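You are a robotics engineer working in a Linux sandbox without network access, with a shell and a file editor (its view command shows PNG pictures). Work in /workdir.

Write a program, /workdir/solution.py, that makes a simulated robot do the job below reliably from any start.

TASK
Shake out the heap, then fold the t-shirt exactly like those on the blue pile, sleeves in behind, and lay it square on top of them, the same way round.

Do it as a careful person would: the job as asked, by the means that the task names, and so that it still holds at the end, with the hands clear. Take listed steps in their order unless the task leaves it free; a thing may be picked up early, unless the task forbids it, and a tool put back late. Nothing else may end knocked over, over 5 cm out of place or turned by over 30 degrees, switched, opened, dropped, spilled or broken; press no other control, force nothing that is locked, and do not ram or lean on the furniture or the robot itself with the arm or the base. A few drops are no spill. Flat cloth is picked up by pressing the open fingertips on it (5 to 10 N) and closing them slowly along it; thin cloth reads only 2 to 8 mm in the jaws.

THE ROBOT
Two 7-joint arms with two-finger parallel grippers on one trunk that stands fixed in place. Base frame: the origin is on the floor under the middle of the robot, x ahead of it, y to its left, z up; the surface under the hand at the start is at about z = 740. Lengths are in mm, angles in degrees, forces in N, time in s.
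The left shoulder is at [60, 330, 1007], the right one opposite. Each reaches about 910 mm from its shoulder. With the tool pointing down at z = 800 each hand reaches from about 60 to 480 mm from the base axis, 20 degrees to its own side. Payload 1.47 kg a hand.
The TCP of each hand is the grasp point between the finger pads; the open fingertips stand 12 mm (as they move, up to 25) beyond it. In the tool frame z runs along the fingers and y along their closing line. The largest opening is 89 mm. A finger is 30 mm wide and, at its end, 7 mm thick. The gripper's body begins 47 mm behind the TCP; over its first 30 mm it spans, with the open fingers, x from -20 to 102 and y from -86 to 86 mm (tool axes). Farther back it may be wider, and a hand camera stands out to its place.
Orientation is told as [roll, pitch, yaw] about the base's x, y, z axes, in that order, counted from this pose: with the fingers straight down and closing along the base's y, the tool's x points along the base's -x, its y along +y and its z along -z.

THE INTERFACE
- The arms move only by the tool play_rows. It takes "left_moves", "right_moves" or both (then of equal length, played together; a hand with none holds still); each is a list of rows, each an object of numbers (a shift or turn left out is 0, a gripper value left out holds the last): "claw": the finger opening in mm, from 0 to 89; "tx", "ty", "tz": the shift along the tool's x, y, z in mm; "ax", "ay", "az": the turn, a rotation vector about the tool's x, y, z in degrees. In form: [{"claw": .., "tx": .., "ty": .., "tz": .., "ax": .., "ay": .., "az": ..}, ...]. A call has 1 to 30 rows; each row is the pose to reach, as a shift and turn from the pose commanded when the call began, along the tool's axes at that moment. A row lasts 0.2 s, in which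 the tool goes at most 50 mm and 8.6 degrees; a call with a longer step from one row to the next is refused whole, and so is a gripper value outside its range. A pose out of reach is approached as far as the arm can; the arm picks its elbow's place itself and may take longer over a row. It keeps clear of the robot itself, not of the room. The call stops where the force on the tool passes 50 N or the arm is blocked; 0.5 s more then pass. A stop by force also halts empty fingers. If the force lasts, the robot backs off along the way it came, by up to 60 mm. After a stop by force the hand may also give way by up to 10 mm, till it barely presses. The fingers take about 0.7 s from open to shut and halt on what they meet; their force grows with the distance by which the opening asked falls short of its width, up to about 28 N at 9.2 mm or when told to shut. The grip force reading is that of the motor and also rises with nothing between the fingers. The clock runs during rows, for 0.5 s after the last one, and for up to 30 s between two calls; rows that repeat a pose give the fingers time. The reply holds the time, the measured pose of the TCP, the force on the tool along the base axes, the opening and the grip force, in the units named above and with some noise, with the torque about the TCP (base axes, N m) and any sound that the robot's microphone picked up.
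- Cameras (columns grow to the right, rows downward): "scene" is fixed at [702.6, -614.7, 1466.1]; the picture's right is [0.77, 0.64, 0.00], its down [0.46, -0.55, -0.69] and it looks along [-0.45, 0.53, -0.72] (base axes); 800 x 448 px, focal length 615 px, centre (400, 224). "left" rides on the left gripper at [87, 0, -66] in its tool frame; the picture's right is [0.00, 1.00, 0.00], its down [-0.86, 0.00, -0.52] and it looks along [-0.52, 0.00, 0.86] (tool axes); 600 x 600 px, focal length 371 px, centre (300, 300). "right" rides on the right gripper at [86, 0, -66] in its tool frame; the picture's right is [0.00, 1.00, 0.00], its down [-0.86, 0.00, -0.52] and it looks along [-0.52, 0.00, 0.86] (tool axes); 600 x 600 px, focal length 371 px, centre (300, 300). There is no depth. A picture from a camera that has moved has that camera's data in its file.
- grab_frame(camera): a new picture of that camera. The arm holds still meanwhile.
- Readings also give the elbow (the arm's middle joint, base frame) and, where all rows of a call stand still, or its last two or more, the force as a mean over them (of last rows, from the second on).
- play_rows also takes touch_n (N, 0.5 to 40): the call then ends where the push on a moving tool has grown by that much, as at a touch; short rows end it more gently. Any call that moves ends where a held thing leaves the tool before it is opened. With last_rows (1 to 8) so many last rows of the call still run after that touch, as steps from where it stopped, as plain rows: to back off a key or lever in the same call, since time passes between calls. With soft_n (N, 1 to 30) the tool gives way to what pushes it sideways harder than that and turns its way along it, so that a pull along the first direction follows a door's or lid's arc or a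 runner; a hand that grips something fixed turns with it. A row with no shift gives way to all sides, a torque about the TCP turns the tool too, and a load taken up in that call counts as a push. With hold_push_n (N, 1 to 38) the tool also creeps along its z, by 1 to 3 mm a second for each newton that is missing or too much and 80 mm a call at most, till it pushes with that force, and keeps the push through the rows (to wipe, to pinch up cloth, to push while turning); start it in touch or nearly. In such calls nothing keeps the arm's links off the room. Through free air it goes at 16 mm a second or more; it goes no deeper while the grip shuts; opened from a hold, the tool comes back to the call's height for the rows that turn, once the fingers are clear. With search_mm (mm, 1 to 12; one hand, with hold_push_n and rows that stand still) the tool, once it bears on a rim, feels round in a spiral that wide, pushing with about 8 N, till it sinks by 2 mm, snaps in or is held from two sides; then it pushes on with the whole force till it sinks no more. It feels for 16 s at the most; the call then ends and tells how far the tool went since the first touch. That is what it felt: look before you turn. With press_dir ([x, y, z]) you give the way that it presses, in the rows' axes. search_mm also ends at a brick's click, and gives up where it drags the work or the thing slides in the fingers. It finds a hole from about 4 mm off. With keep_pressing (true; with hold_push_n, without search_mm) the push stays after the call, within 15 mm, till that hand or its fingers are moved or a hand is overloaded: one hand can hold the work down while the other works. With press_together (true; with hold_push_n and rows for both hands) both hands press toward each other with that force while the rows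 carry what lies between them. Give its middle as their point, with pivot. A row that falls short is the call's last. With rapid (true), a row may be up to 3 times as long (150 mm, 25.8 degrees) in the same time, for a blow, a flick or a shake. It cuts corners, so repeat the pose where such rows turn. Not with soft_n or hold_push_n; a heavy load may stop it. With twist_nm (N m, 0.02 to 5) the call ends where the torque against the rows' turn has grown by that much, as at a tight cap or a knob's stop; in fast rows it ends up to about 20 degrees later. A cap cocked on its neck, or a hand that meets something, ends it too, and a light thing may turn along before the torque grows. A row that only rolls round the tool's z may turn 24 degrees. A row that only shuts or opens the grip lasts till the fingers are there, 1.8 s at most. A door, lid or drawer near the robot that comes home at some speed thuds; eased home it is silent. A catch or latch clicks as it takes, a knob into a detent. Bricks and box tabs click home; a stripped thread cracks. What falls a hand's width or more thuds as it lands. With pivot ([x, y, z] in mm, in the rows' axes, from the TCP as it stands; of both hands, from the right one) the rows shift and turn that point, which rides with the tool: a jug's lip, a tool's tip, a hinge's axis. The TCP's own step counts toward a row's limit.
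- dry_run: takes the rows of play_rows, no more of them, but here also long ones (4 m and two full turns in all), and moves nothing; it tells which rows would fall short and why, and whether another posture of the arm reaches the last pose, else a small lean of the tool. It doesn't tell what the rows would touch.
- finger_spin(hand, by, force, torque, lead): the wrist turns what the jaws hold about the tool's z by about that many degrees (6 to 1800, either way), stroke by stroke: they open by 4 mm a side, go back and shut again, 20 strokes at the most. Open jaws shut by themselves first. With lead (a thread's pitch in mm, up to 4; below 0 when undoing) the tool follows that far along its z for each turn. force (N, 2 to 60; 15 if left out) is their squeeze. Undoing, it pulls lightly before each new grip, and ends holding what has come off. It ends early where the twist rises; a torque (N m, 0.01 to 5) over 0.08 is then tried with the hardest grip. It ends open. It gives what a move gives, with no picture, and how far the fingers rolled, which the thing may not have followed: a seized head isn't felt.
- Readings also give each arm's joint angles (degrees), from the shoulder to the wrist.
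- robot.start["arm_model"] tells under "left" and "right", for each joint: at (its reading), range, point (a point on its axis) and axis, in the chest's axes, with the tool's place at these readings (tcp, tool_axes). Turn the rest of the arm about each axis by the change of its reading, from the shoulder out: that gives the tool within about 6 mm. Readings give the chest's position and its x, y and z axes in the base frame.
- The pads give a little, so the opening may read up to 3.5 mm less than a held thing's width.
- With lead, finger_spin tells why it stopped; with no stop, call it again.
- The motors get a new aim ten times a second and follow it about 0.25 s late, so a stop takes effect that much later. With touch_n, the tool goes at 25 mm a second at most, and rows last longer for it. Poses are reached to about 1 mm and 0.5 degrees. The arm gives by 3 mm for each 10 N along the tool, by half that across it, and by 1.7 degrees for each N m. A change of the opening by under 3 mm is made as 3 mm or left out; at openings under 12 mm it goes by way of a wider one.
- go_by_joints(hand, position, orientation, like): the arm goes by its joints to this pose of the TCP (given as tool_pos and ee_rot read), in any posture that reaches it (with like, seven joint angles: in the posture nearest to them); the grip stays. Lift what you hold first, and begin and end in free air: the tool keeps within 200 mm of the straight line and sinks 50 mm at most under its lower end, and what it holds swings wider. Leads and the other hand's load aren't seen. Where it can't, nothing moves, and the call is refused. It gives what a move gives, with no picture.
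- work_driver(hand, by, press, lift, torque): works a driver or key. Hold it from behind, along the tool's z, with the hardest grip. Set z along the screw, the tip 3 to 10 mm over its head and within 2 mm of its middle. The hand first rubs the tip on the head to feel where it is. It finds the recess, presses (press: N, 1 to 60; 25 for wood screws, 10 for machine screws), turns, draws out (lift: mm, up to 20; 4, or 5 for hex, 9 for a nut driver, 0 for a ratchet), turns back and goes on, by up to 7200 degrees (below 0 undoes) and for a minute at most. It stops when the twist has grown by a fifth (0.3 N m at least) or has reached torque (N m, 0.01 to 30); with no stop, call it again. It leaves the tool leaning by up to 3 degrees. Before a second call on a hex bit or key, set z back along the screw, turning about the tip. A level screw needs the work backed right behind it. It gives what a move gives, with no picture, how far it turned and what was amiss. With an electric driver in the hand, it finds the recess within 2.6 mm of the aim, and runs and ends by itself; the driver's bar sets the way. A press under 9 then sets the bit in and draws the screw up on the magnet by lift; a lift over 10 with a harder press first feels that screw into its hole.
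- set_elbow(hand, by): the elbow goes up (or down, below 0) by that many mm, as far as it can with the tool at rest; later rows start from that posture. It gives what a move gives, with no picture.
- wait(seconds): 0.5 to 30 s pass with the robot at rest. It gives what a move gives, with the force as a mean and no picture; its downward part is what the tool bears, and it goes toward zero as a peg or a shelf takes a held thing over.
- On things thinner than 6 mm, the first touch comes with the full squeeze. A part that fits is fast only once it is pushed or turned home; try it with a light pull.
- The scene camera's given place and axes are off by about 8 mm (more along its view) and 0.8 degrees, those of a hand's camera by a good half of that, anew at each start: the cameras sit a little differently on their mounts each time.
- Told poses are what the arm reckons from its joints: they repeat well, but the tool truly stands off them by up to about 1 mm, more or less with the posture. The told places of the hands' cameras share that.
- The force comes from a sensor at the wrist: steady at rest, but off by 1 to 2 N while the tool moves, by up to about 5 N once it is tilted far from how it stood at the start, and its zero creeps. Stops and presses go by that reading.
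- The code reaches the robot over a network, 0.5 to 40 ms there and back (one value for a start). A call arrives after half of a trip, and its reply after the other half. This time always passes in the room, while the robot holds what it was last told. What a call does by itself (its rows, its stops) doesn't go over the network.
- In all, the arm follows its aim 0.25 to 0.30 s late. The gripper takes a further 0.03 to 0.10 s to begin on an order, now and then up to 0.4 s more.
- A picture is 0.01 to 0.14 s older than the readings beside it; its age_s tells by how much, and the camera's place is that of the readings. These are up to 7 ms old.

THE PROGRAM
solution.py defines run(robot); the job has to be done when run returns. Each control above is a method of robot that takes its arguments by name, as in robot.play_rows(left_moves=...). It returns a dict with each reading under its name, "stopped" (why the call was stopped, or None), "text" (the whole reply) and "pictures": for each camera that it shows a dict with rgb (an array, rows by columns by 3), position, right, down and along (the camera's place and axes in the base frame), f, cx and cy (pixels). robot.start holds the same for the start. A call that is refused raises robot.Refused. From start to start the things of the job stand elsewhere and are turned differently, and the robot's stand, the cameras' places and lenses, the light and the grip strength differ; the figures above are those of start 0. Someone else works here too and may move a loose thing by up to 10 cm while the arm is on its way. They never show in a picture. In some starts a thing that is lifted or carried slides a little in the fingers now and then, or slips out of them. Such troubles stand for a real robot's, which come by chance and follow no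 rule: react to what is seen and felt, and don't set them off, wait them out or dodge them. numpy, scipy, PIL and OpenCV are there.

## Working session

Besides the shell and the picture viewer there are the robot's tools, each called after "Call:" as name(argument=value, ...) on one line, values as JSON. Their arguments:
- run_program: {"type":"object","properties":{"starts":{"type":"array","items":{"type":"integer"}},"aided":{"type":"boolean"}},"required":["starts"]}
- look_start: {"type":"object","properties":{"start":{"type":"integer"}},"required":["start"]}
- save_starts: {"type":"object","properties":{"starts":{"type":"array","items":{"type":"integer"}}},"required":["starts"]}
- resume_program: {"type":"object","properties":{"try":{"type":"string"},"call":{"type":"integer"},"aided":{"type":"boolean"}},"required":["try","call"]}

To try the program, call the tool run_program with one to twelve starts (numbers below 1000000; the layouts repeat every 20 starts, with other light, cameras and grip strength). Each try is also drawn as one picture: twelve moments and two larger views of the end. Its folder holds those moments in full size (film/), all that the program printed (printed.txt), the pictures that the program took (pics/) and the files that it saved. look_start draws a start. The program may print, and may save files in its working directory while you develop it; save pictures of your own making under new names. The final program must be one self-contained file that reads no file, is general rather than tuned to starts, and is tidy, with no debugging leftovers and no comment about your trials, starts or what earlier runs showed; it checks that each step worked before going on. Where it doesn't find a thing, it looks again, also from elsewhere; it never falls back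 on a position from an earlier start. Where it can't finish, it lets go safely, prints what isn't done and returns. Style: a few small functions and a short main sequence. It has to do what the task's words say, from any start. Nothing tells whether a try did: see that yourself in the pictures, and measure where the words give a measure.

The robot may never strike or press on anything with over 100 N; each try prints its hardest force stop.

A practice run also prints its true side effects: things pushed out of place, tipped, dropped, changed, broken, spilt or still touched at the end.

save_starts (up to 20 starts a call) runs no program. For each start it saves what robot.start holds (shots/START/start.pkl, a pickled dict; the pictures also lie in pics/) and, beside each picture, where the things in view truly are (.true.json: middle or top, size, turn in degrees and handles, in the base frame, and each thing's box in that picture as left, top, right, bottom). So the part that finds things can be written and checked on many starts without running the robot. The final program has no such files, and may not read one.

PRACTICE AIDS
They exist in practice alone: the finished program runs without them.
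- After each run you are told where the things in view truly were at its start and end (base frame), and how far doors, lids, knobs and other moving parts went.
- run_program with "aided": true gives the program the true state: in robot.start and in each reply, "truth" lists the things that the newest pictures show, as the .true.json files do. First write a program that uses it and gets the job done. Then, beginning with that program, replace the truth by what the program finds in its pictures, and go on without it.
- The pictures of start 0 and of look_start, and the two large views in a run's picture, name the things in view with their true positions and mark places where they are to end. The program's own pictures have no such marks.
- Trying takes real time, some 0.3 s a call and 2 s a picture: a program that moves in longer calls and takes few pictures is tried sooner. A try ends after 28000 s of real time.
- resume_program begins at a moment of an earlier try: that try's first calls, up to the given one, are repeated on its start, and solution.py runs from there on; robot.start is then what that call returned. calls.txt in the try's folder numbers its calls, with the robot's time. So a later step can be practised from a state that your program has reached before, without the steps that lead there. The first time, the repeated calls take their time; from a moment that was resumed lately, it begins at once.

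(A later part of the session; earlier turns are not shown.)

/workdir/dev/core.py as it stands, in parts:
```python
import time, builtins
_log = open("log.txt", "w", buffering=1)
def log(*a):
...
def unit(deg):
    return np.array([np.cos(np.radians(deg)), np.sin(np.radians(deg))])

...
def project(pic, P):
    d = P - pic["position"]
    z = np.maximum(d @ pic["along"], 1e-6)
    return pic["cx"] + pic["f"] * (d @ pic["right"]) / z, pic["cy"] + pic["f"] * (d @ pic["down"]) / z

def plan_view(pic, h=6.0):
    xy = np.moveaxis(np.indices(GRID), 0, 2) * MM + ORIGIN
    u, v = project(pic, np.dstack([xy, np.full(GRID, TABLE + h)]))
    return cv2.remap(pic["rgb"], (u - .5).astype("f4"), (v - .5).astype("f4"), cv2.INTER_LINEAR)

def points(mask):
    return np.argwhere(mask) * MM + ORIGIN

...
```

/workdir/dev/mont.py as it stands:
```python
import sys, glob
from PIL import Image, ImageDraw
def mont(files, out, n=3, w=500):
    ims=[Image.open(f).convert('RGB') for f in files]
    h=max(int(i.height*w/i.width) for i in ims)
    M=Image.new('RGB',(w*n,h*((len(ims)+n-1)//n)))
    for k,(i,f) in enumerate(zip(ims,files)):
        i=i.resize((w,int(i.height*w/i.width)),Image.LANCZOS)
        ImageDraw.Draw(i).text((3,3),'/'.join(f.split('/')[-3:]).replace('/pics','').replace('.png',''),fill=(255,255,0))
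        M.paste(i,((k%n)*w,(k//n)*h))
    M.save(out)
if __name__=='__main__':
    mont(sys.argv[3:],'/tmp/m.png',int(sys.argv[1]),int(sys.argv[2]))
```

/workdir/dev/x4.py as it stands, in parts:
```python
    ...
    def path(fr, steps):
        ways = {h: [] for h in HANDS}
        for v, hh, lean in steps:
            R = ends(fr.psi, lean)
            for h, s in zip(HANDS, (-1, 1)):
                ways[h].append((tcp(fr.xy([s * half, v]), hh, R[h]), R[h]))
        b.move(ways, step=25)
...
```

View /tmp/m.png

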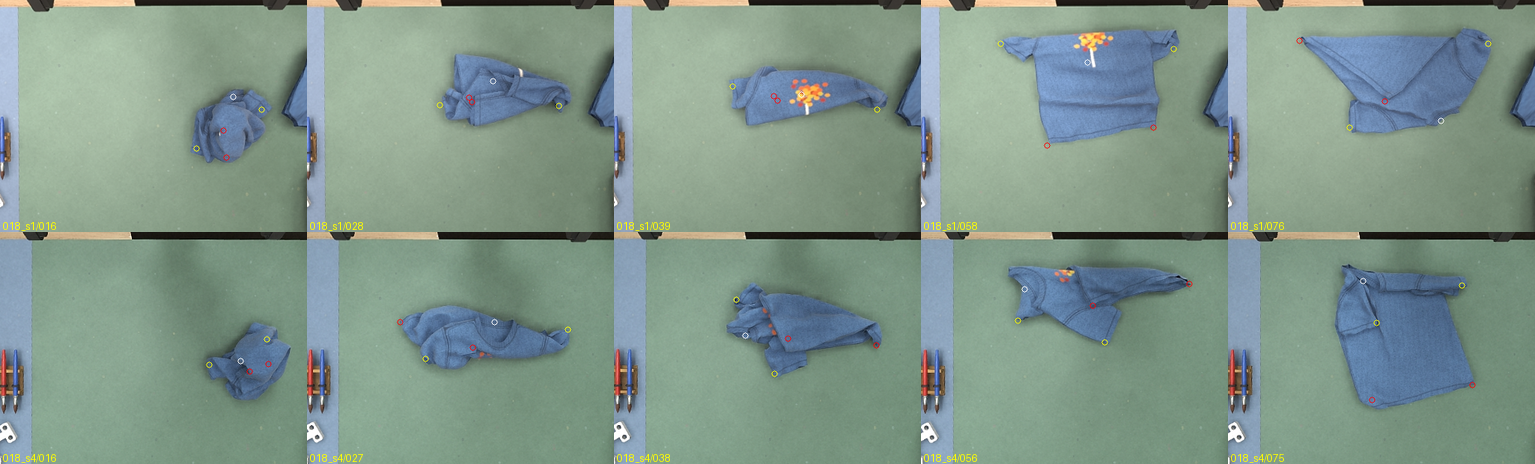

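```bash
cd /workdir; cat > dev/off.py <<'E'
import json, glob, os, sys, numpy as np
from PIL import Image
def load(f):
    j=json.load(open(f[:-4]+'.json')); p={k:(np.array(v,float) if isinstance(v,list) else v) for k,v in j.items()}
    p['rgb']=np.array(Image.open(f).convert('RGB')); return p
def module(*files):
    src=''.join(open(f).read() for f in files).replace('open("log.txt", "w", buffering=1)','__import__("sys").stdout')
    g={}; exec(src,g); return g
E
cat runs/018_start1/pics/*right.json | head -c 700; echo; ls runs/018_start1/pics | grep png; cat > /tmp/c.py <<'E'
import sys; sys.path.insert(0,'dev')
from off import *
globals().update(module('dev/core.py'))
def print_mask(img):
    r,g,b=cv2.GaussianBlur(img.astype('f4'),(0,0),.7).transpose(2,0,1)
    return (r-b)/(r+g+b+1)>0.15
def corrected(pic,e):
    A=np.array([pic['right'],pic['down'],pic['along']]); B=Rot.from_rotvec(e[:3],degrees=True).as_matrix()@A
    return dict(pic,position=pic['position']+e[3:6]@A,right=B[0],down=B[1],along=B[2])
for run,c,yaw in (('018_start1',(422,51),-19),('018_start4',(431,165),-14)):
    fs=sorted(glob.glob(f'runs/{run}/pics/*right.png')); fs=[f for f in fs if not os.path.basename(f).startswith('000')]
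    pics=[load(f) for f in fs[:5]]; obs=[]
    for p in pics:
        P=points(print_mask(plan_view(p,42))); P=P[np.linalg.norm(P-c,axis=1)<110]
        print(len(P),P.mean(0).round(1))
        if len(P)>500: obs.append((p,np.array(project(p,np.r_[P.mean(0),782]))))
    def res(x): return np.r_[np.concatenate([np.array(project(corrected(p,x),x[6:]))-o for p,o in obs])/.4,x[:3]/.5,x[3:6]/5]
    r=least_squares(res,np.r_[np.zeros(6),c,782]); print(r.x.round(2),(r.fun*.4).round(1)); print('print in pile frame',(r.x[6:8]-c)@np.array([unit(yaw),unit(yaw+90)]).T)
    p=pics[0]
    for q in ([300,-200,740],[650,-500,740]):
        print('shift px',np.round(np.array(project(corrected(p,r.x),np.array(q)))-project(p,np.array(q)),1))
    img=plan_view(p).astype(float); q=(img[...,2]-img[...,1])/(img.sum(2)+1); print(np.histogram(q[img.sum(2)>30],np.arange(-.14,.22,.02))[0])
E
python3 /tmp/c.py; python3 dev/mont.py 5 300 $(ls runs/018_start1/pics/*right.png | grep -v /000| head -5)
```

```text
{"position": [313.7, -413.5, 1168.1], "right": [-0.0006, 1.0, 0.0002], "down": [0.8562, 0.0004, 0.5167], "along": [0.5167, 0.0004, -0.8561], "f": 371.4, "cx": 300.0, "cy": 300.0, "age_s": 0.11}{"position": [457.6, -400.0, 1419.2], "right": [0.001, -1.0, -0.0012], "down": [-0.9814, -0.0012, 0.1924], "along": [-0.1924, 0.001, -0.9814], "f": 371.4, "cx": 300.0, "cy": 300.0, "age_s": 0.106}{"position": [435.6, 24.7, 1158.6], "right": [-0.6444, -0.7646, -0.0013], "down": [-0.7602, 0.6404, 0.1095], "along": [-0.0829, 0.0716, -0.994], "f": 371.4, "cx": 300.0, "cy": 300.0, "age_s": 0.125}{"position": [434.4, 79.4, 1158.1], "right": [0.6433, -0.7656, 0.0063], "down": [-0.7615, -0.6389, 0.109], "along
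000_left.png
000_right.png
000_scene.png
005_right.png
009_right.png
011_right.png
014_right.png
016_right.png
020_right.png
037_right.png
052_right.png
076_right.png
099_right.png
767 [382.7  64.8]
737 [390.6  67.1]
745 [383.6  67.7]
767 [382.2  58.1]
761 [380.8  63.8]
[-6.9000e-01 -6.1000e-01 -6.0000e-02  1.5700e+00  3.7000e+00 -4.8500e+00
  3.8633e+02  6.3480e+01  7.7129e+02] [ 0.1 -0.1 -0.1 -0.   0.2  0.3  0.1 -0.1 -0.2 -0.1 -0.6 -0.5 -0.   0.1
  0.3 -0.4]
print in pile frame [-37.790808     0.18219694]
shift px [-4.4  2.6]
shift px [-6.   5.1]
[   368    737    733   6207 116288   4892   1730   1696   1408  19389
   1388   7359   5591    296    165    135    152]
16 [398.5 115.6]
726 [396.6 169. ]
718 [396.8 171.6]
730 [394.7 170.7]
729 [395.8 167.7]
[-3.0000e-01  2.5000e-01  6.0000e-02  1.4200e+00  3.1600e+00 -5.1200e+00
  3.9495e+02  1.7369e+02  7.7436e+02] [-0.   0.1  0.2 -0.  -0.1  0.  -0.  -0.2 -0.2  0.2  0.1  0.1  0.3 -0.4]
print in pile frame [-37.08586624  -0.2898466 ]
shift px [1.8 0. ]
shift px [0.4 2. ]
[   310    821   1230   5266 118932   3510   1589   1937   1197  23274
    926   3783   5113    388    164    144    180]
```

View /tmp/m.png

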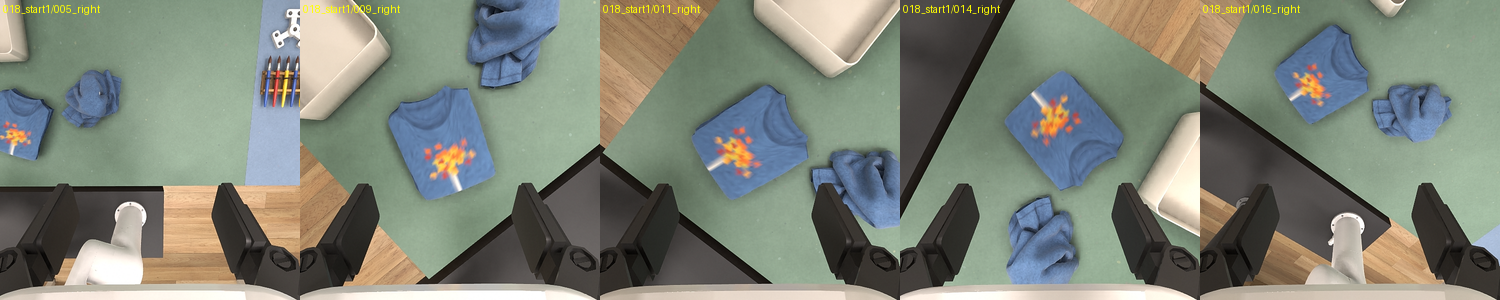

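```bash
cd /workdir; python3 dev/mont.py 3 520 runs/017_start{0,4,5,6,13,18}/plan_002.png
```

```text
(no output)
```

View /tmp/m.png

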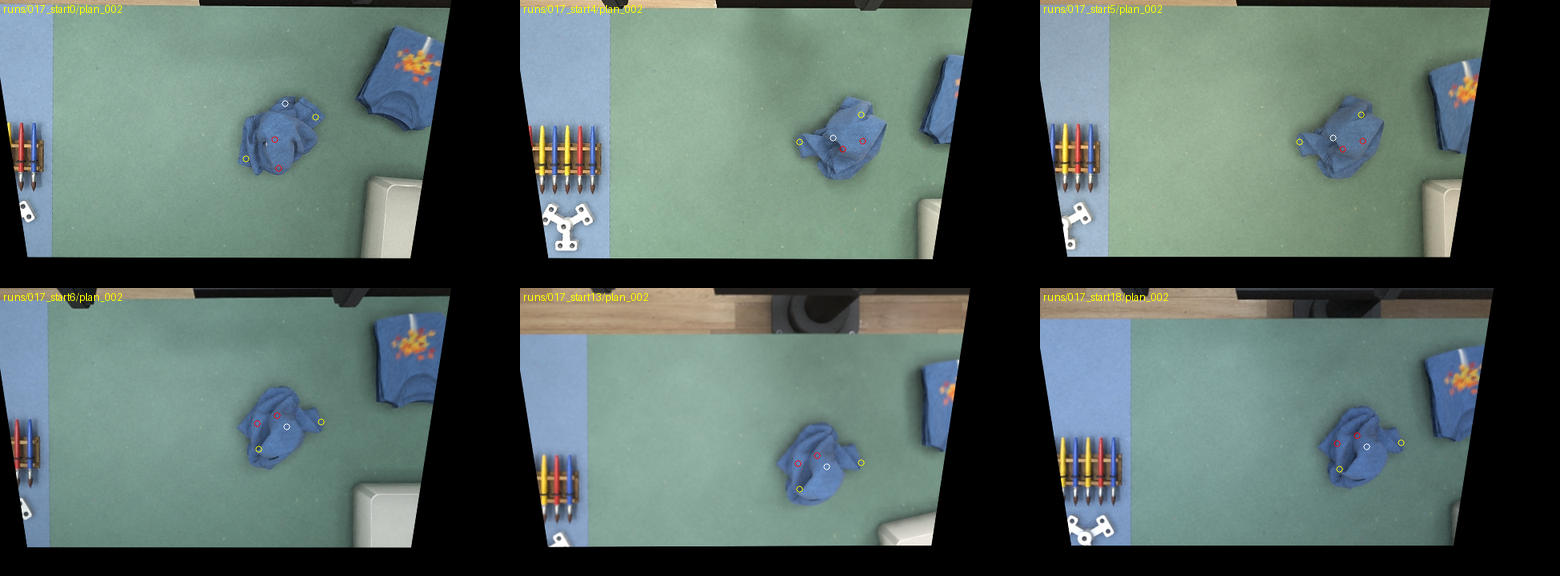

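```bash
cd /workdir; ls; ls dev; cat dev/core.py
```

```text
dev
pics
runs
shots
solution.py
start0
base.py
chain.py
core.py
kin.py
layouts.py
lib2.py
mont.py
off.py
plans.py
u1.py
x1.py
x2.py
x3.py
x4.py
import time, builtins
_log = open("log.txt", "w", buffering=1)
def log(*a):
    builtins.print(*[np.round(v, 2).tolist() if isinstance(v, (np.ndarray, float)) else v for v in a], file=_log)
import numpy as np
import cv2
from scipy import ndimage as ndi
from scipy.optimize import least_squares, minimize
from scipy.spatial.transform import Rotation as Rot

HANDS = ("left", "right")
SHOULDER = {"left": np.array([60.0, 330.0]), "right": np.array([60.0, -330.0])}
DOWN = np.diag([-1.0, 1.0, -1.0])
TABLE = 740.0
TIP = 25.0
ORIGIN, GRID, MM = np.array([170.0, -950.0]), (360, 650), 2.0


class Mishap(Exception):
    pass


def heading(v):
    return np.degrees(np.arctan2(v[1], v[0]))

def unit(deg):
    return np.array([np.cos(np.radians(deg)), np.sin(np.radians(deg))])

def wrap(a, period=360):
    return (a + period / 2) % period - period / 2

def ori(az, tilt=0, spin=0):
    return Rot.from_euler("ZYZ", [az, 180 - tilt, 180 - spin], degrees=True).as_matrix()

def tips(xy, h, R):
    return np.array([xy[0], xy[1], TABLE + h]) - TIP * R[:, 2], R

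def in_reach(hand, p, R, limit=622):
    c = p - 247 * R[:, 2] - [*SHOULDER[hand], 1007]
    a = c @ R[:, 2]
    return np.hypot(a, np.linalg.norm(c - a * R[:, 2]) - 76) < limit

def aim(hand, xy, h, face, least=0):
    az = heading(xy - SHOULDER[hand])
    for tilt in range(least, 66, 2):
        pose = tips(xy, h, ori(az, tilt, face - az))
        if in_reach(hand, *pose):
            return pose
    raise Mishap(f"out of reach {hand} {xy} {h}")

def pinch_aim(hand, xy, face, least=0):
    az = heading(xy - SHOULDER[hand])
    face = az + wrap(face - az)
    for k in np.linspace(0, 1, 6):
        for tilt in range(least, int(31 + 15 * k), 2):
            R = ori(face + k * (az - face), tilt)
            if in_reach(hand, *tips(xy, 0, R), 628):
                return R
    raise Mishap(f"out of reach {hand} {xy}")

def project(pic, P):
    d = P - pic["position"]
    z = np.maximum(d @ pic["along"], 1e-6)
    return pic["cx"] + pic["f"] * (d @ pic["right"]) / z, pic["cy"] + pic["f"] * (d @ pic["down"]) / z

def plan_view(pic, h=6.0):
    xy = np.moveaxis(np.indices(GRID), 0, 2) * MM + ORIGIN
    u, v = project(pic, np.dstack([xy, np.full(GRID, TABLE + h)]))
    return cv2.remap(pic["rgb"], (u - .5).astype("f4"), (v - .5).astype("f4"), cv2.INTER_LINEAR)

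def points(mask):
    return np.argwhere(mask) * MM + ORIGIN

def cells(xy):
    return (np.asarray(xy)[..., :2] - ORIGIN) / MM

def cloth_mask(img):
    r, g, b = cv2.GaussianBlur(img.astype("f4"), (0, 0), 0.7).transpose(2, 0, 1)
    s = r + g + b + 1
    return ndi.binary_opening(ndi.binary_fill_holes(((b - g) / s > 0.05) & (s > 40) | ((r - b) / s > 0.25)))

def blobs(mask, least=1500):
    lab, n = ndi.label(mask)
    return [lab == k for k in np.flatnonzero(np.bincount(lab.ravel()) > least) if k]

PARK = {"left": tips((380, 250), 340, ori(-15, 10)), "right": tips((408, -400), 565, ori(0, 20))}

def run(robot):
    import traceback
    try:
        main(robot)
    except Exception:
        log(traceback.format_exc())
        print("EXC")

class Bot:
    def __init__(self, robot):
        self.robot = robot
        self.last = robot.start
        self.t0 = time.time()
        self.n = 0

    def pose(self, hand):
        turn = Rot.from_euler("xyz", self.last[hand + "_ee_rot"], degrees=True).as_matrix()
        return np.array(self.last[hand + "_tool_pos"], float), turn @ DOWN

    def tip(self, hand):
        p, R = self.pose(hand)
        return p + TIP * R[:, 2] - [0, 0, TABLE]

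    def width(self, hand):
        return self.last[hand + "_gripper_width"]

    def note(self, what, hands=HANDS):
        l = self.last
        self.n += 1
        log(f"#{self.n} [{time.time()-self.t0:.0f}s {l['time_s']:.0f}] {what} {str(l['stopped'] or '')[:90]}", *[f"| {h[0]} {self.tip(h).round().astype(int).tolist()} F{l[h+'_wrist_force']} w{l[h+'_gripper_width']} g{l[h+'_grasp_force']:.0f} j{l[h+'_joint angles'][6]:.0f}" for h in hands])

    def play(self, paths, claw=None, **how):
        for first in range(0, len(next(iter(paths.values()))), 30):
            moves = {}
            for hand, path in paths.items():
                p0, R0 = self.pose(hand)
                steps = [[*(p - p0) @ R0, *Rot.from_matrix(R0.T @ R).as_rotvec(degrees=True)] for p, R in path[first:first + 30]]
                grip = {} if claw is None else {"claw": claw}
                moves[hand + "_moves"] = [dict(zip(("tx", "ty", "tz", "ax", "ay", "az"), map(float, s)), **grip) for s in steps]
            self.last = self.robot.play_rows(**moves, **how)
            self.note(" ".join(how) + ("" if claw is None else f" claw{claw}"), list(paths))
            if self.last["stopped"]:
                if "touch_n" in how:
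                    return
                raise Mishap(self.last["stopped"])

    def move(self, ways, step=44, **how):
        now = {hand: self.pose(hand) for hand in ways}
        paths = {hand: [] for hand in ways}
        for goals in zip(*ways.values()):
            goal = dict(zip(ways, goals))
            shift = {h: goal[h][0] - now[h][0] for h in ways}
            turn = {h: Rot.from_matrix(now[h][1].T @ goal[h][1]).as_rotvec() for h in ways}
            n = int(max(max(np.linalg.norm(shift[h]) / step, np.linalg.norm(turn[h]) / np.radians(7.3)) for h in ways)) + 1
            for h in ways:
                paths[h] += [(now[h][0] + shift[h] * k / n, now[h][1] @ Rot.from_rotvec(turn[h] * k / n).as_matrix()) for k in range(1, n + 1)]
            now = goal
        self.play(paths, **how)
        if "touch_n" not in how and any(np.linalg.norm(self.pose(h)[0] - now[h][0]) > 15 for h in ways):
            log(self.last["text"][-600:])
            raise Mishap("a hand fell short")

    def shift(self, shifts, **how):
        self.move({h: [(self.pose(h)[0] + d, self.pose(h)[1])] for h, d in shifts.items()}, **how)

    def grip(self, hands, claw, **how):
        self.play({h: [self.pose(h)] for h in hands}, claw, **how)

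    def look(self, cam="right"):
        got = self.robot.grab_frame(camera=cam)
        self.n += 1
        self.truth = next((t for t in got.get("truth") or [] if "own_corners" in t), None)
        log(f"#{self.n} look", cam, self.truth and (self.truth["own_corners"], self.truth["neck"], self.truth["lies_open"], self.truth["top_z"]))
        return got["pictures"][cam]

    def unwind(self):
        for hand, (p, R) in PARK.items():
            turn = Rot.from_matrix(R @ DOWN).as_euler("xyz", degrees=True)
            self.last = self.robot.go_by_joints(hand=hand, position=p.tolist(), orientation=turn.tolist(), like=[0, 0, 0, 80, 0, 80, 0])
            self.note("joints " + str(self.last[hand + "_joint angles"]), [hand])

    def park(self):
        self.move({hand: [pose] for hand, pose in PARK.items()}, claw=89)

    def survey(self):
        self.park()
        self.pic = self.look()
        img = plan_view(self.pic)
        out = img.copy()
        if self.truth:
            for k, p in enumerate(self.truth["own_corners"] + [self.truth["neck"]]):
                i, j = cells(p).astype(int)
                cv2.circle(out, (int(j), int(i)), 4, [(255, 0, 0), (255, 0, 0), (255, 255, 0), (255, 255, 0), (255, 255, 255)][k], 1)
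        cv2.imwrite(f"plan_{self.n:03d}.png", out[..., ::-1])
        return img

    def pinch(self, goals, width=50, above=40):
        for hand in reversed(goals):
            xy, R = goals[hand]
            self.move({hand: [tips(xy, above + 40, R)]}, claw=width) if in_reach(hand, *tips(xy, above + 40, R), 635) else self.move({hand: [tips(xy, above, R)]}, claw=width)
        self.move({hand: [tips(xy, above, R)] for hand, (xy, R) in goals.items()})
        for hand, (xy, R) in goals.items():
            self.move({hand: [tips(xy, -15, R)]}, touch_n=3)
            self.grip([hand], 0, hold_push_n=7, press_dir=(-R[2]).tolist())
        if any(self.last[h + "_grasp_force"] < 20 for h in goals):
            self.grip(goals, 0)
        if any(self.width(h) < 1 for h in goals):
            raise Mishap("missed")

    def shake(self, hands, times=2, drop=120):
        paths = {}
        for h in hands:
            p, R = self.pose(h)
            paths[h] = ([(p - [0, 0, drop], R)] * 2 + [(p, R)] * 2) * times
        self.play(paths, rapid=True)

    def let_go(self, hands, claw=40):
        self.grip(hands, claw)
        self.shift({h: [0, 0, 40] - 50 * self.pose(h)[1][:, 2] for h in hands})

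    def face(self, hand):
        R = self.pose(hand)[1]
        return heading(R[:, 1]) + 90
```

```bash
cd /workdir; cat dev/u1.py; cat /tmp/c.py; cat dev/off.py; cat dev/plans.py dev/mont.py
```

```text
def tip_of(P, score):
    end = P[score.argmax()]
    d = np.linalg.norm(P - end, axis=1)
    return P[d < 32].mean(0), heading(end - P[d < 70].mean(0))

class Job:
    def __init__(self, robot):
        self.b = Bot(robot)
        self.pile_y = None

    def see(self):
        m = cloth_mask(self.b.survey())
        m[:10] = False
        found = [(points(k).mean(0), k) for k in blobs(m)]
        found = [(c, k) for c, k in found if c[1] > -720]
        found.sort(key=lambda t: t[0][1])
        if self.pile_y is None:
            self.pile = ndi.binary_dilation(found[-1][1], iterations=5)
            self.pile_y = points(found[-1][1])[:, 1].min() - 15
            log("pile_y", self.pile_y, [c.round().tolist() for c, k in found])
        self.mask = max([q for c, k in found for q in blobs(k & ~self.pile)], key=np.sum)
        return points(self.mask)

    def string_out(self, xy, direction, above):
        b = self.b
        az = heading(xy - SHOULDER["right"])
        b.pinch({"right": (xy, pinch_aim("right", xy, az + wrap(direction - az, 180)))}, 50, above)
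        y = min(self.pile_y - 70, -130)
        b.move({"right": [aim("right", xy, 250, b.face("right")), aim("right", np.array([450, y - 300]), 560, -30)]})
        b.shake(["right"])
        b.move({"right": [aim("right", np.array([450, y - dy]), h, -30) for dy, h in ((490, 540), (330, 340), (0, 30))]})
        b.let_go(["right"])
        return np.array([450, y])

    def span(self, x, y, h, half):
        return {hand: aim(hand, np.array([x, y + s * half]), h, -90) for hand, s in zip(HANDS, (1, -1))}

    def two(self, poses, **how):
        self.b.move({h: [p[h] for p in poses] for h in HANDS}, **how)

    def stretch_out(self, ends):
        b = self.b
        face = heading(ends[1] - ends[0])
        b.pinch({h: (xy, pinch_aim(h, xy, face)) for h, xy in zip(HANDS, ends)})
        half = min(np.linalg.norm(ends[1] - ends[0]) / 2, 185)
        y = min(self.pile_y - 290, -340)
        b.move({h: [aim(h, xy + (np.mean(ends, 0) - xy) * .15, 130, face)] for h, xy in zip(HANDS, ends)})
        self.two([self.span(480, y, 440, half)])
        b.shake(HANDS, 1)
        b.shift({"left": [0, 280 - half, 0], "right": [0, half - 280, 0]}, touch_n=2.5)
        half = (b.tip("left") - b.tip("right"))[1] / 2
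        log("SPAN", 2 * half)
        self.two([self.span(480, y, 440, half - 10)])
        b.shake(HANDS, 1)
        self.two([self.span(x, y, h, half) for x, h in ((640, 370), (520, 240), (300, 25))])
        b.let_go(HANDS)
        return np.array([[300, y + half], [300, y - half]])

def main(robot):
    j = Job(robot)
    b = j.b
    b.unwind()
    P = j.see()
    c = points(j.pile).mean(0)
    c = np.array([c[0] - 20, min(c[1], 80)])
    b.move({"left": [tips((300, 520), 340, ori(30, 10))]})
    for face, tilt, h, off in ((-40, 25, 300, (0, 0)), (40, 25, 300, (0, 0)), (120, 25, 300, (0, -50)), (40, 10, 450, (0, -100))):
        b.move({"right": [tips(c + off, h, ori(face, tilt))]})
        b.look()
    b.move({"right": [tips((408, -400), 565, ori(0, 20))]})
    held = P.mean(0)
    for k in range(2):
        for t in range(3):
            try:
                P = j.see()
                held = j.string_out(*tip_of(P, np.linalg.norm(P - held, axis=1)), 60 if k == 0 else 40)
                break
            except Mishap as e:
                log("MISHAP", e)
                b.let_go(["right"])
    P = j.see()
    far = tip_of(P, np.linalg.norm(P - held, axis=1))[0]
    near = tip_of(P, np.linalg.norm(P - far, axis=1))[0]
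    try:
        ends = j.stretch_out([near, far])
        P = j.see()
        apex = tip_of(P, P[:, 0])[0]
        k = int(np.linalg.norm(ends - apex, axis=1).argmax())
        end = tip_of(P, (P[:, 1] * (1, -1)[k]) - 0.3 * P[:, 0])[0]
        j.stretch_out([end, apex] if k == 0 else [apex, end])
    except Mishap as e:
        log("MISHAP", e)
        b.let_go(HANDS)
    j.see()
import sys; sys.path.insert(0,'dev')
from off import *
globals().update(module('dev/core.py'))
def print_mask(img):
    r,g,b=cv2.GaussianBlur(img.astype('f4'),(0,0),.7).transpose(2,0,1)
    return (r-b)/(r+g+b+1)>0.15
def corrected(pic,e):
    A=np.array([pic['right'],pic['down'],pic['along']]); B=Rot.from_rotvec(e[:3],degrees=True).as_matrix()@A
    return dict(pic,position=pic['position']+e[3:6]@A,right=B[0],down=B[1],along=B[2])
for run,c,yaw in (('018_start1',(422,51),-19),('018_start4',(431,165),-14)):
    fs=sorted(glob.glob(f'runs/{run}/pics/*right.png')); fs=[f for f in fs if not os.path.basename(f).startswith('000')]
    pics=[load(f) for f in fs[:5]]; obs=[]
    for p in pics:
        P=points(print_mask(plan_view(p,42))); P=P[np.linalg.norm(P-c,axis=1)<110]
        print(len(P),P.mean(0).round(1))
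        if len(P)>500: obs.append((p,np.array(project(p,np.r_[P.mean(0),782]))))
    def res(x): return np.r_[np.concatenate([np.array(project(corrected(p,x),x[6:]))-o for p,o in obs])/.4,x[:3]/.5,x[3:6]/5]
    r=least_squares(res,np.r_[np.zeros(6),c,782]); print(r.x.round(2),(r.fun*.4).round(1)); print('print in pile frame',(r.x[6:8]-c)@np.array([unit(yaw),unit(yaw+90)]).T)
    p=pics[0]
    for q in ([300,-200,740],[650,-500,740]):
        print('shift px',np.round(np.array(project(corrected(p,r.x),np.array(q)))-project(p,np.array(q)),1))
    img=plan_view(p).astype(float); q=(img[...,2]-img[...,1])/(img.sum(2)+1); print(np.histogram(q[img.sum(2)>30],np.arange(-.14,.22,.02))[0])
import json, glob, os, sys, numpy as np
from PIL import Image
def load(f):
    j=json.load(open(f[:-4]+'.json')); p={k:(np.array(v,float) if isinstance(v,list) else v) for k,v in j.items()}
    p['rgb']=np.array(Image.open(f).convert('RGB')); return p
def module(*files):
    src=''.join(open(f).read() for f in files).replace('open("log.txt", "w", buffering=1)','__import__("sys").stdout')
    g={}; exec(src,g); return g
import sys
from PIL import Image, ImageDraw
n=int(sys.argv[1]); sc=float(sys.argv[2]); fs=sys.argv[3:]
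box=(70,0,480,310)
w,h=int((box[2]-box[0])*sc),int((box[3]-box[1])*sc)
M=Image.new('RGB',(w*n,h*((len(fs)+n-1)//n)))
for k,f in enumerate(fs):
    i=Image.open(f).convert('RGB').crop(box).resize((w,h),Image.LANCZOS)
    ImageDraw.Draw(i).text((3,h-12),f.replace('runs/','').replace('.png','').replace('start','s').replace('plan_',''),fill=(255,255,0))
    M.paste(i,((k%n)*w,(k//n)*h))
M.save('/tmp/m.png')
import sys, glob
from PIL import Image, ImageDraw
def mont(files, out, n=3, w=500):
    ims=[Image.open(f).convert('RGB') for f in files]
    h=max(int(i.height*w/i.width) for i in ims)
    M=Image.new('RGB',(w*n,h*((len(ims)+n-1)//n)))
    for k,(i,f) in enumerate(zip(ims,files)):
        i=i.resize((w,int(i.height*w/i.width)),Image.LANCZOS)
        ImageDraw.Draw(i).text((3,3),'/'.join(f.split('/')[-3:]).replace('/pics','').replace('.png',''),fill=(255,255,0))
        M.paste(i,((k%n)*w,(k//n)*h))
    M.save(out)
if __name__=='__main__':
    mont(sys.argv[3:],'/tmp/m.png',int(sys.argv[1]),int(sys.argv[2]))
```

```bash
cd /workdir; cat dev/lib2.py; cat dev/x3.py; cat dev/x4.py
```

```text
def press(b, hands, claw, n=7, pre=3):
    paths = {h: [(*b.pose(h), None)] * pre for h in hands}
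    b.play(paths, "press", hold_push_n=n)
    if claw is not None:
        b.play({h: [(*b.pose(h), claw)] for h in hands}, "shut", hold_push_n=n)

def tcp(xy, h, R):
    """TCP that puts the fingertips h over xy"""
    return at(xy, h) - 25 * R[:, 2]

def pinch2(b, goals, width, top=10):
    for h in ("right", "left"):
        xy, R = goals[h]
        b.move({h: [(tcp(xy, 70, R), R, width)]})
    b.move({h: [(tcp(xy, top + 14 * np.hypot(*R[:2, 2]), R), R)] for h, (xy, R) in goals.items()})
    press(b, HANDS, 0)

def close_look(b, xy):
    b.move({"left": [([380, 300, 1100], ori(-20, 10), 89)], "right": [([xy[0] - 20, xy[1], 1060], ori(0, 25), 89)]})
    b.look("right")

def ends(psi, lean=0):
    """both hands closing along the heading psi"""
    T = Rot.from_rotvec(np.radians(-lean) * np.r_[unit(psi + 90), 0]).as_matrix()
    return {"left": T @ ori(psi - 90, 25), "right": T @ ori(psi - 90, -10)}


def press(b, hands, claw, n=7, pre=3):
    paths = {h: [(*b.pose(h), None)] * pre for h in hands}
    b.play(paths, "press", hold_push_n=n)
    if claw is not None:
        b.play({h: [(*b.pose(h), claw)] for h in hands}, "shut", hold_push_n=n)

def tcp(xy, h, R):
    """TCP that puts the fingertips h over xy"""
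    return at(xy, h) - 25 * R[:, 2]

def pinch2(b, goals, width, top=10):
    for h in ("right", "left"):
        xy, R = goals[h]
        b.move({h: [(tcp(xy, 70, R), R, width)]})
    b.move({h: [(tcp(xy, top + 14 * np.hypot(*R[:2, 2]), R), R)] for h, (xy, R) in goals.items()})
    press(b, HANDS, 0)

def close_look(b, xy):
    b.move({"left": [([380, 300, 1100], ori(-20, 10), 89)], "right": [([xy[0] - 20, xy[1], 1060], ori(0, 25), 89)]})
    b.look("right")

def ends(psi, lean=0):
    """both hands closing along the heading psi"""
    T = Rot.from_rotvec(np.radians(-lean) * np.r_[unit(psi + 90), 0]).as_matrix()
    return {"left": T @ ori(psi - 90, 25), "right": T @ ori(psi - 90, -10)}

def run(robot):
    b = Bot(robot)
    f, U = flat(b, (500, -380))
    sl = 1 if f.xy([100, 0])[1] > f.xy([-100, 0])[1] else -1
    def fold(f, U, s, line=94, shift=None):
        Q = side_points(U, s)
        Q[0, 0] = s * min(abs(Q[0, 0]), 195)
        P = f.xy(Q)
        log("fold", Q, P)
        RL = aim("left", at(P[0], 60), heading(P[0] - SHOULDER["left"]), 30)
        RR = pinch_aim("right", P[1], f.psi - 180)
        pinch2(b, {"left": (P[0], RL), "right": (P[1], RR)}, 32)
        ways = {}
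        for h, (u, v), R in zip(HANDS, Q, (RL, RR)):
            r = abs(u) - line
            ways[h] = [(tcp(f.xy([s * (line + r * np.cos(t) + 8 * t / np.pi), v]), 4 + 16 * t / np.pi + 0.7 * r * np.sin(t), R), R) for t in np.linspace(0, np.pi, 7)[1:]]
        b.move(ways, step=25)
        b.move({h: [(b.pose(h)[0] - [0, 0, 25], None)] for h in HANDS[1:]}, touch_n=2)
        if shift is not None:
            b.move({h: [(b.pose(h)[0] + [*shift, 0], None)] for h in HANDS}, step=15)
        b.play({h: [(*b.pose(h), 30)] for h in HANDS}, "unpinch")
        b.move({h: [(b.pose(h)[0] + [0, 0, 80], None)] for h in HANDS})
        b.move({"left": [([380, 0, 950], ori(-45, 20), 89)]})
    fold(f, U, sl, shift=(-70, 125))
    H1 = [(0, 12), (54, 0), (88, 15), (88, 428), (-160, 428), (-160, 172), (-192, 182), (-235, 105), (-136, 45), (-54, 0)]
    g, U = flat(b, (500, -300), np.array(H1, float) * [sl, 1])
    fold(g, U, -sl)
    m, P = see(b, (500, -300))
    close_look(b, (480, -270))
    U = g.uv(P)
    hem = U[np.abs(U[:, 0]) < 70, 1].max()
    row = U[(U[:, 1] > hem - 40) & (U[:, 1] < hem - 15), 0] * sl
    Q = np.array([[sl * (row.max() - 22), hem - 12], [sl * (row.min() + 22), hem - 12]])
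    R = ends(g.psi - 180)
    pinch2(b, {h: (g.xy(q), R[h]) for h, q in zip(HANDS, Q)}, 44, 14)
    r = (hem - 12 - 50) / 2
    b.move({h: [(tcp(g.xy([q[0], 50 + r + r * np.cos(t)]), 4 + 30 * t / np.pi + 0.7 * r * np.sin(t), R[h]), R[h]) for t in np.linspace(0, np.pi, 9)[1:]] for h, q in zip(HANDS, Q)}, step=25)
    b.look("scene")
    b.play({h: [(*b.pose(h), 30)] for h in HANDS}, "unpinch")
    b.move({h: [(b.pose(h)[0] + [0, 0, 80], None)] for h in HANDS})
    m, P = see(b, (350, -300))
    close_look(b, (380, -270))
def run(robot):
    b = Bot(robot)
    m, P = see(b, (350, -300))
    (c, wh, a) = cv2.minAreaRect(P.astype("f4"))
    psi = wrap(a, 90)
    g = Frame(c, psi)
    U = g.uv(P)
    log(c, wh, a, U.min(0), U.max(0))
    far = U[:, 1].min()
    row = U[(U[:, 1] > far + 15) & (U[:, 1] < far + 40), 0]
    Q = np.array([[row.min() + 20, far + 10], [row.max() - 20, far + 10]])
    half = (Q[1, 0] - Q[0, 0]) / 2
    R = ends(psi)
    pinch2(b, {h: (g.xy(q), R[h]) for h, q in zip(HANDS, Q)}, 50, 24)
    b.look("left"); b.look("right")
    L = 205
    def path(fr, steps):
        ways = {h: [] for h in HANDS}
        for v, hh, lean in steps:
            R = ends(fr.psi, lean)
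            for h, s in zip(HANDS, (-1, 1)):
                ways[h].append((tcp(fr.xy([s * half, v]), hh, R[h]), R[h]))
        b.move(ways, step=25)
    path(g, [(far + 10 + L - L * np.cos(t), 5 + L * np.sin(t), 0) for t in np.radians([30, 60, 85])] + [(far + L, L + 100, 0)])
    b.look("scene")
    p = Frame((371, -23), 15)
    path(p, [(-115, L + 100, 0)])
    b.look("scene")
    path(p, [(-115, L + 42, 0)] + [(-100 + L * np.cos(t), 50 + L * np.sin(t), 25 * np.cos(t)) for t in np.radians([75, 60, 45, 30, 15, 0])])
    b.look("scene")
    b.play({h: [(*b.pose(h), 30)] for h in HANDS}, "unpinch")
    b.move({h: [(b.pose(h)[0] + [*(-30 * unit(15)), 80], None)] for h in HANDS})
    close_look(b, (380, -50))
    b.look("scene")
```

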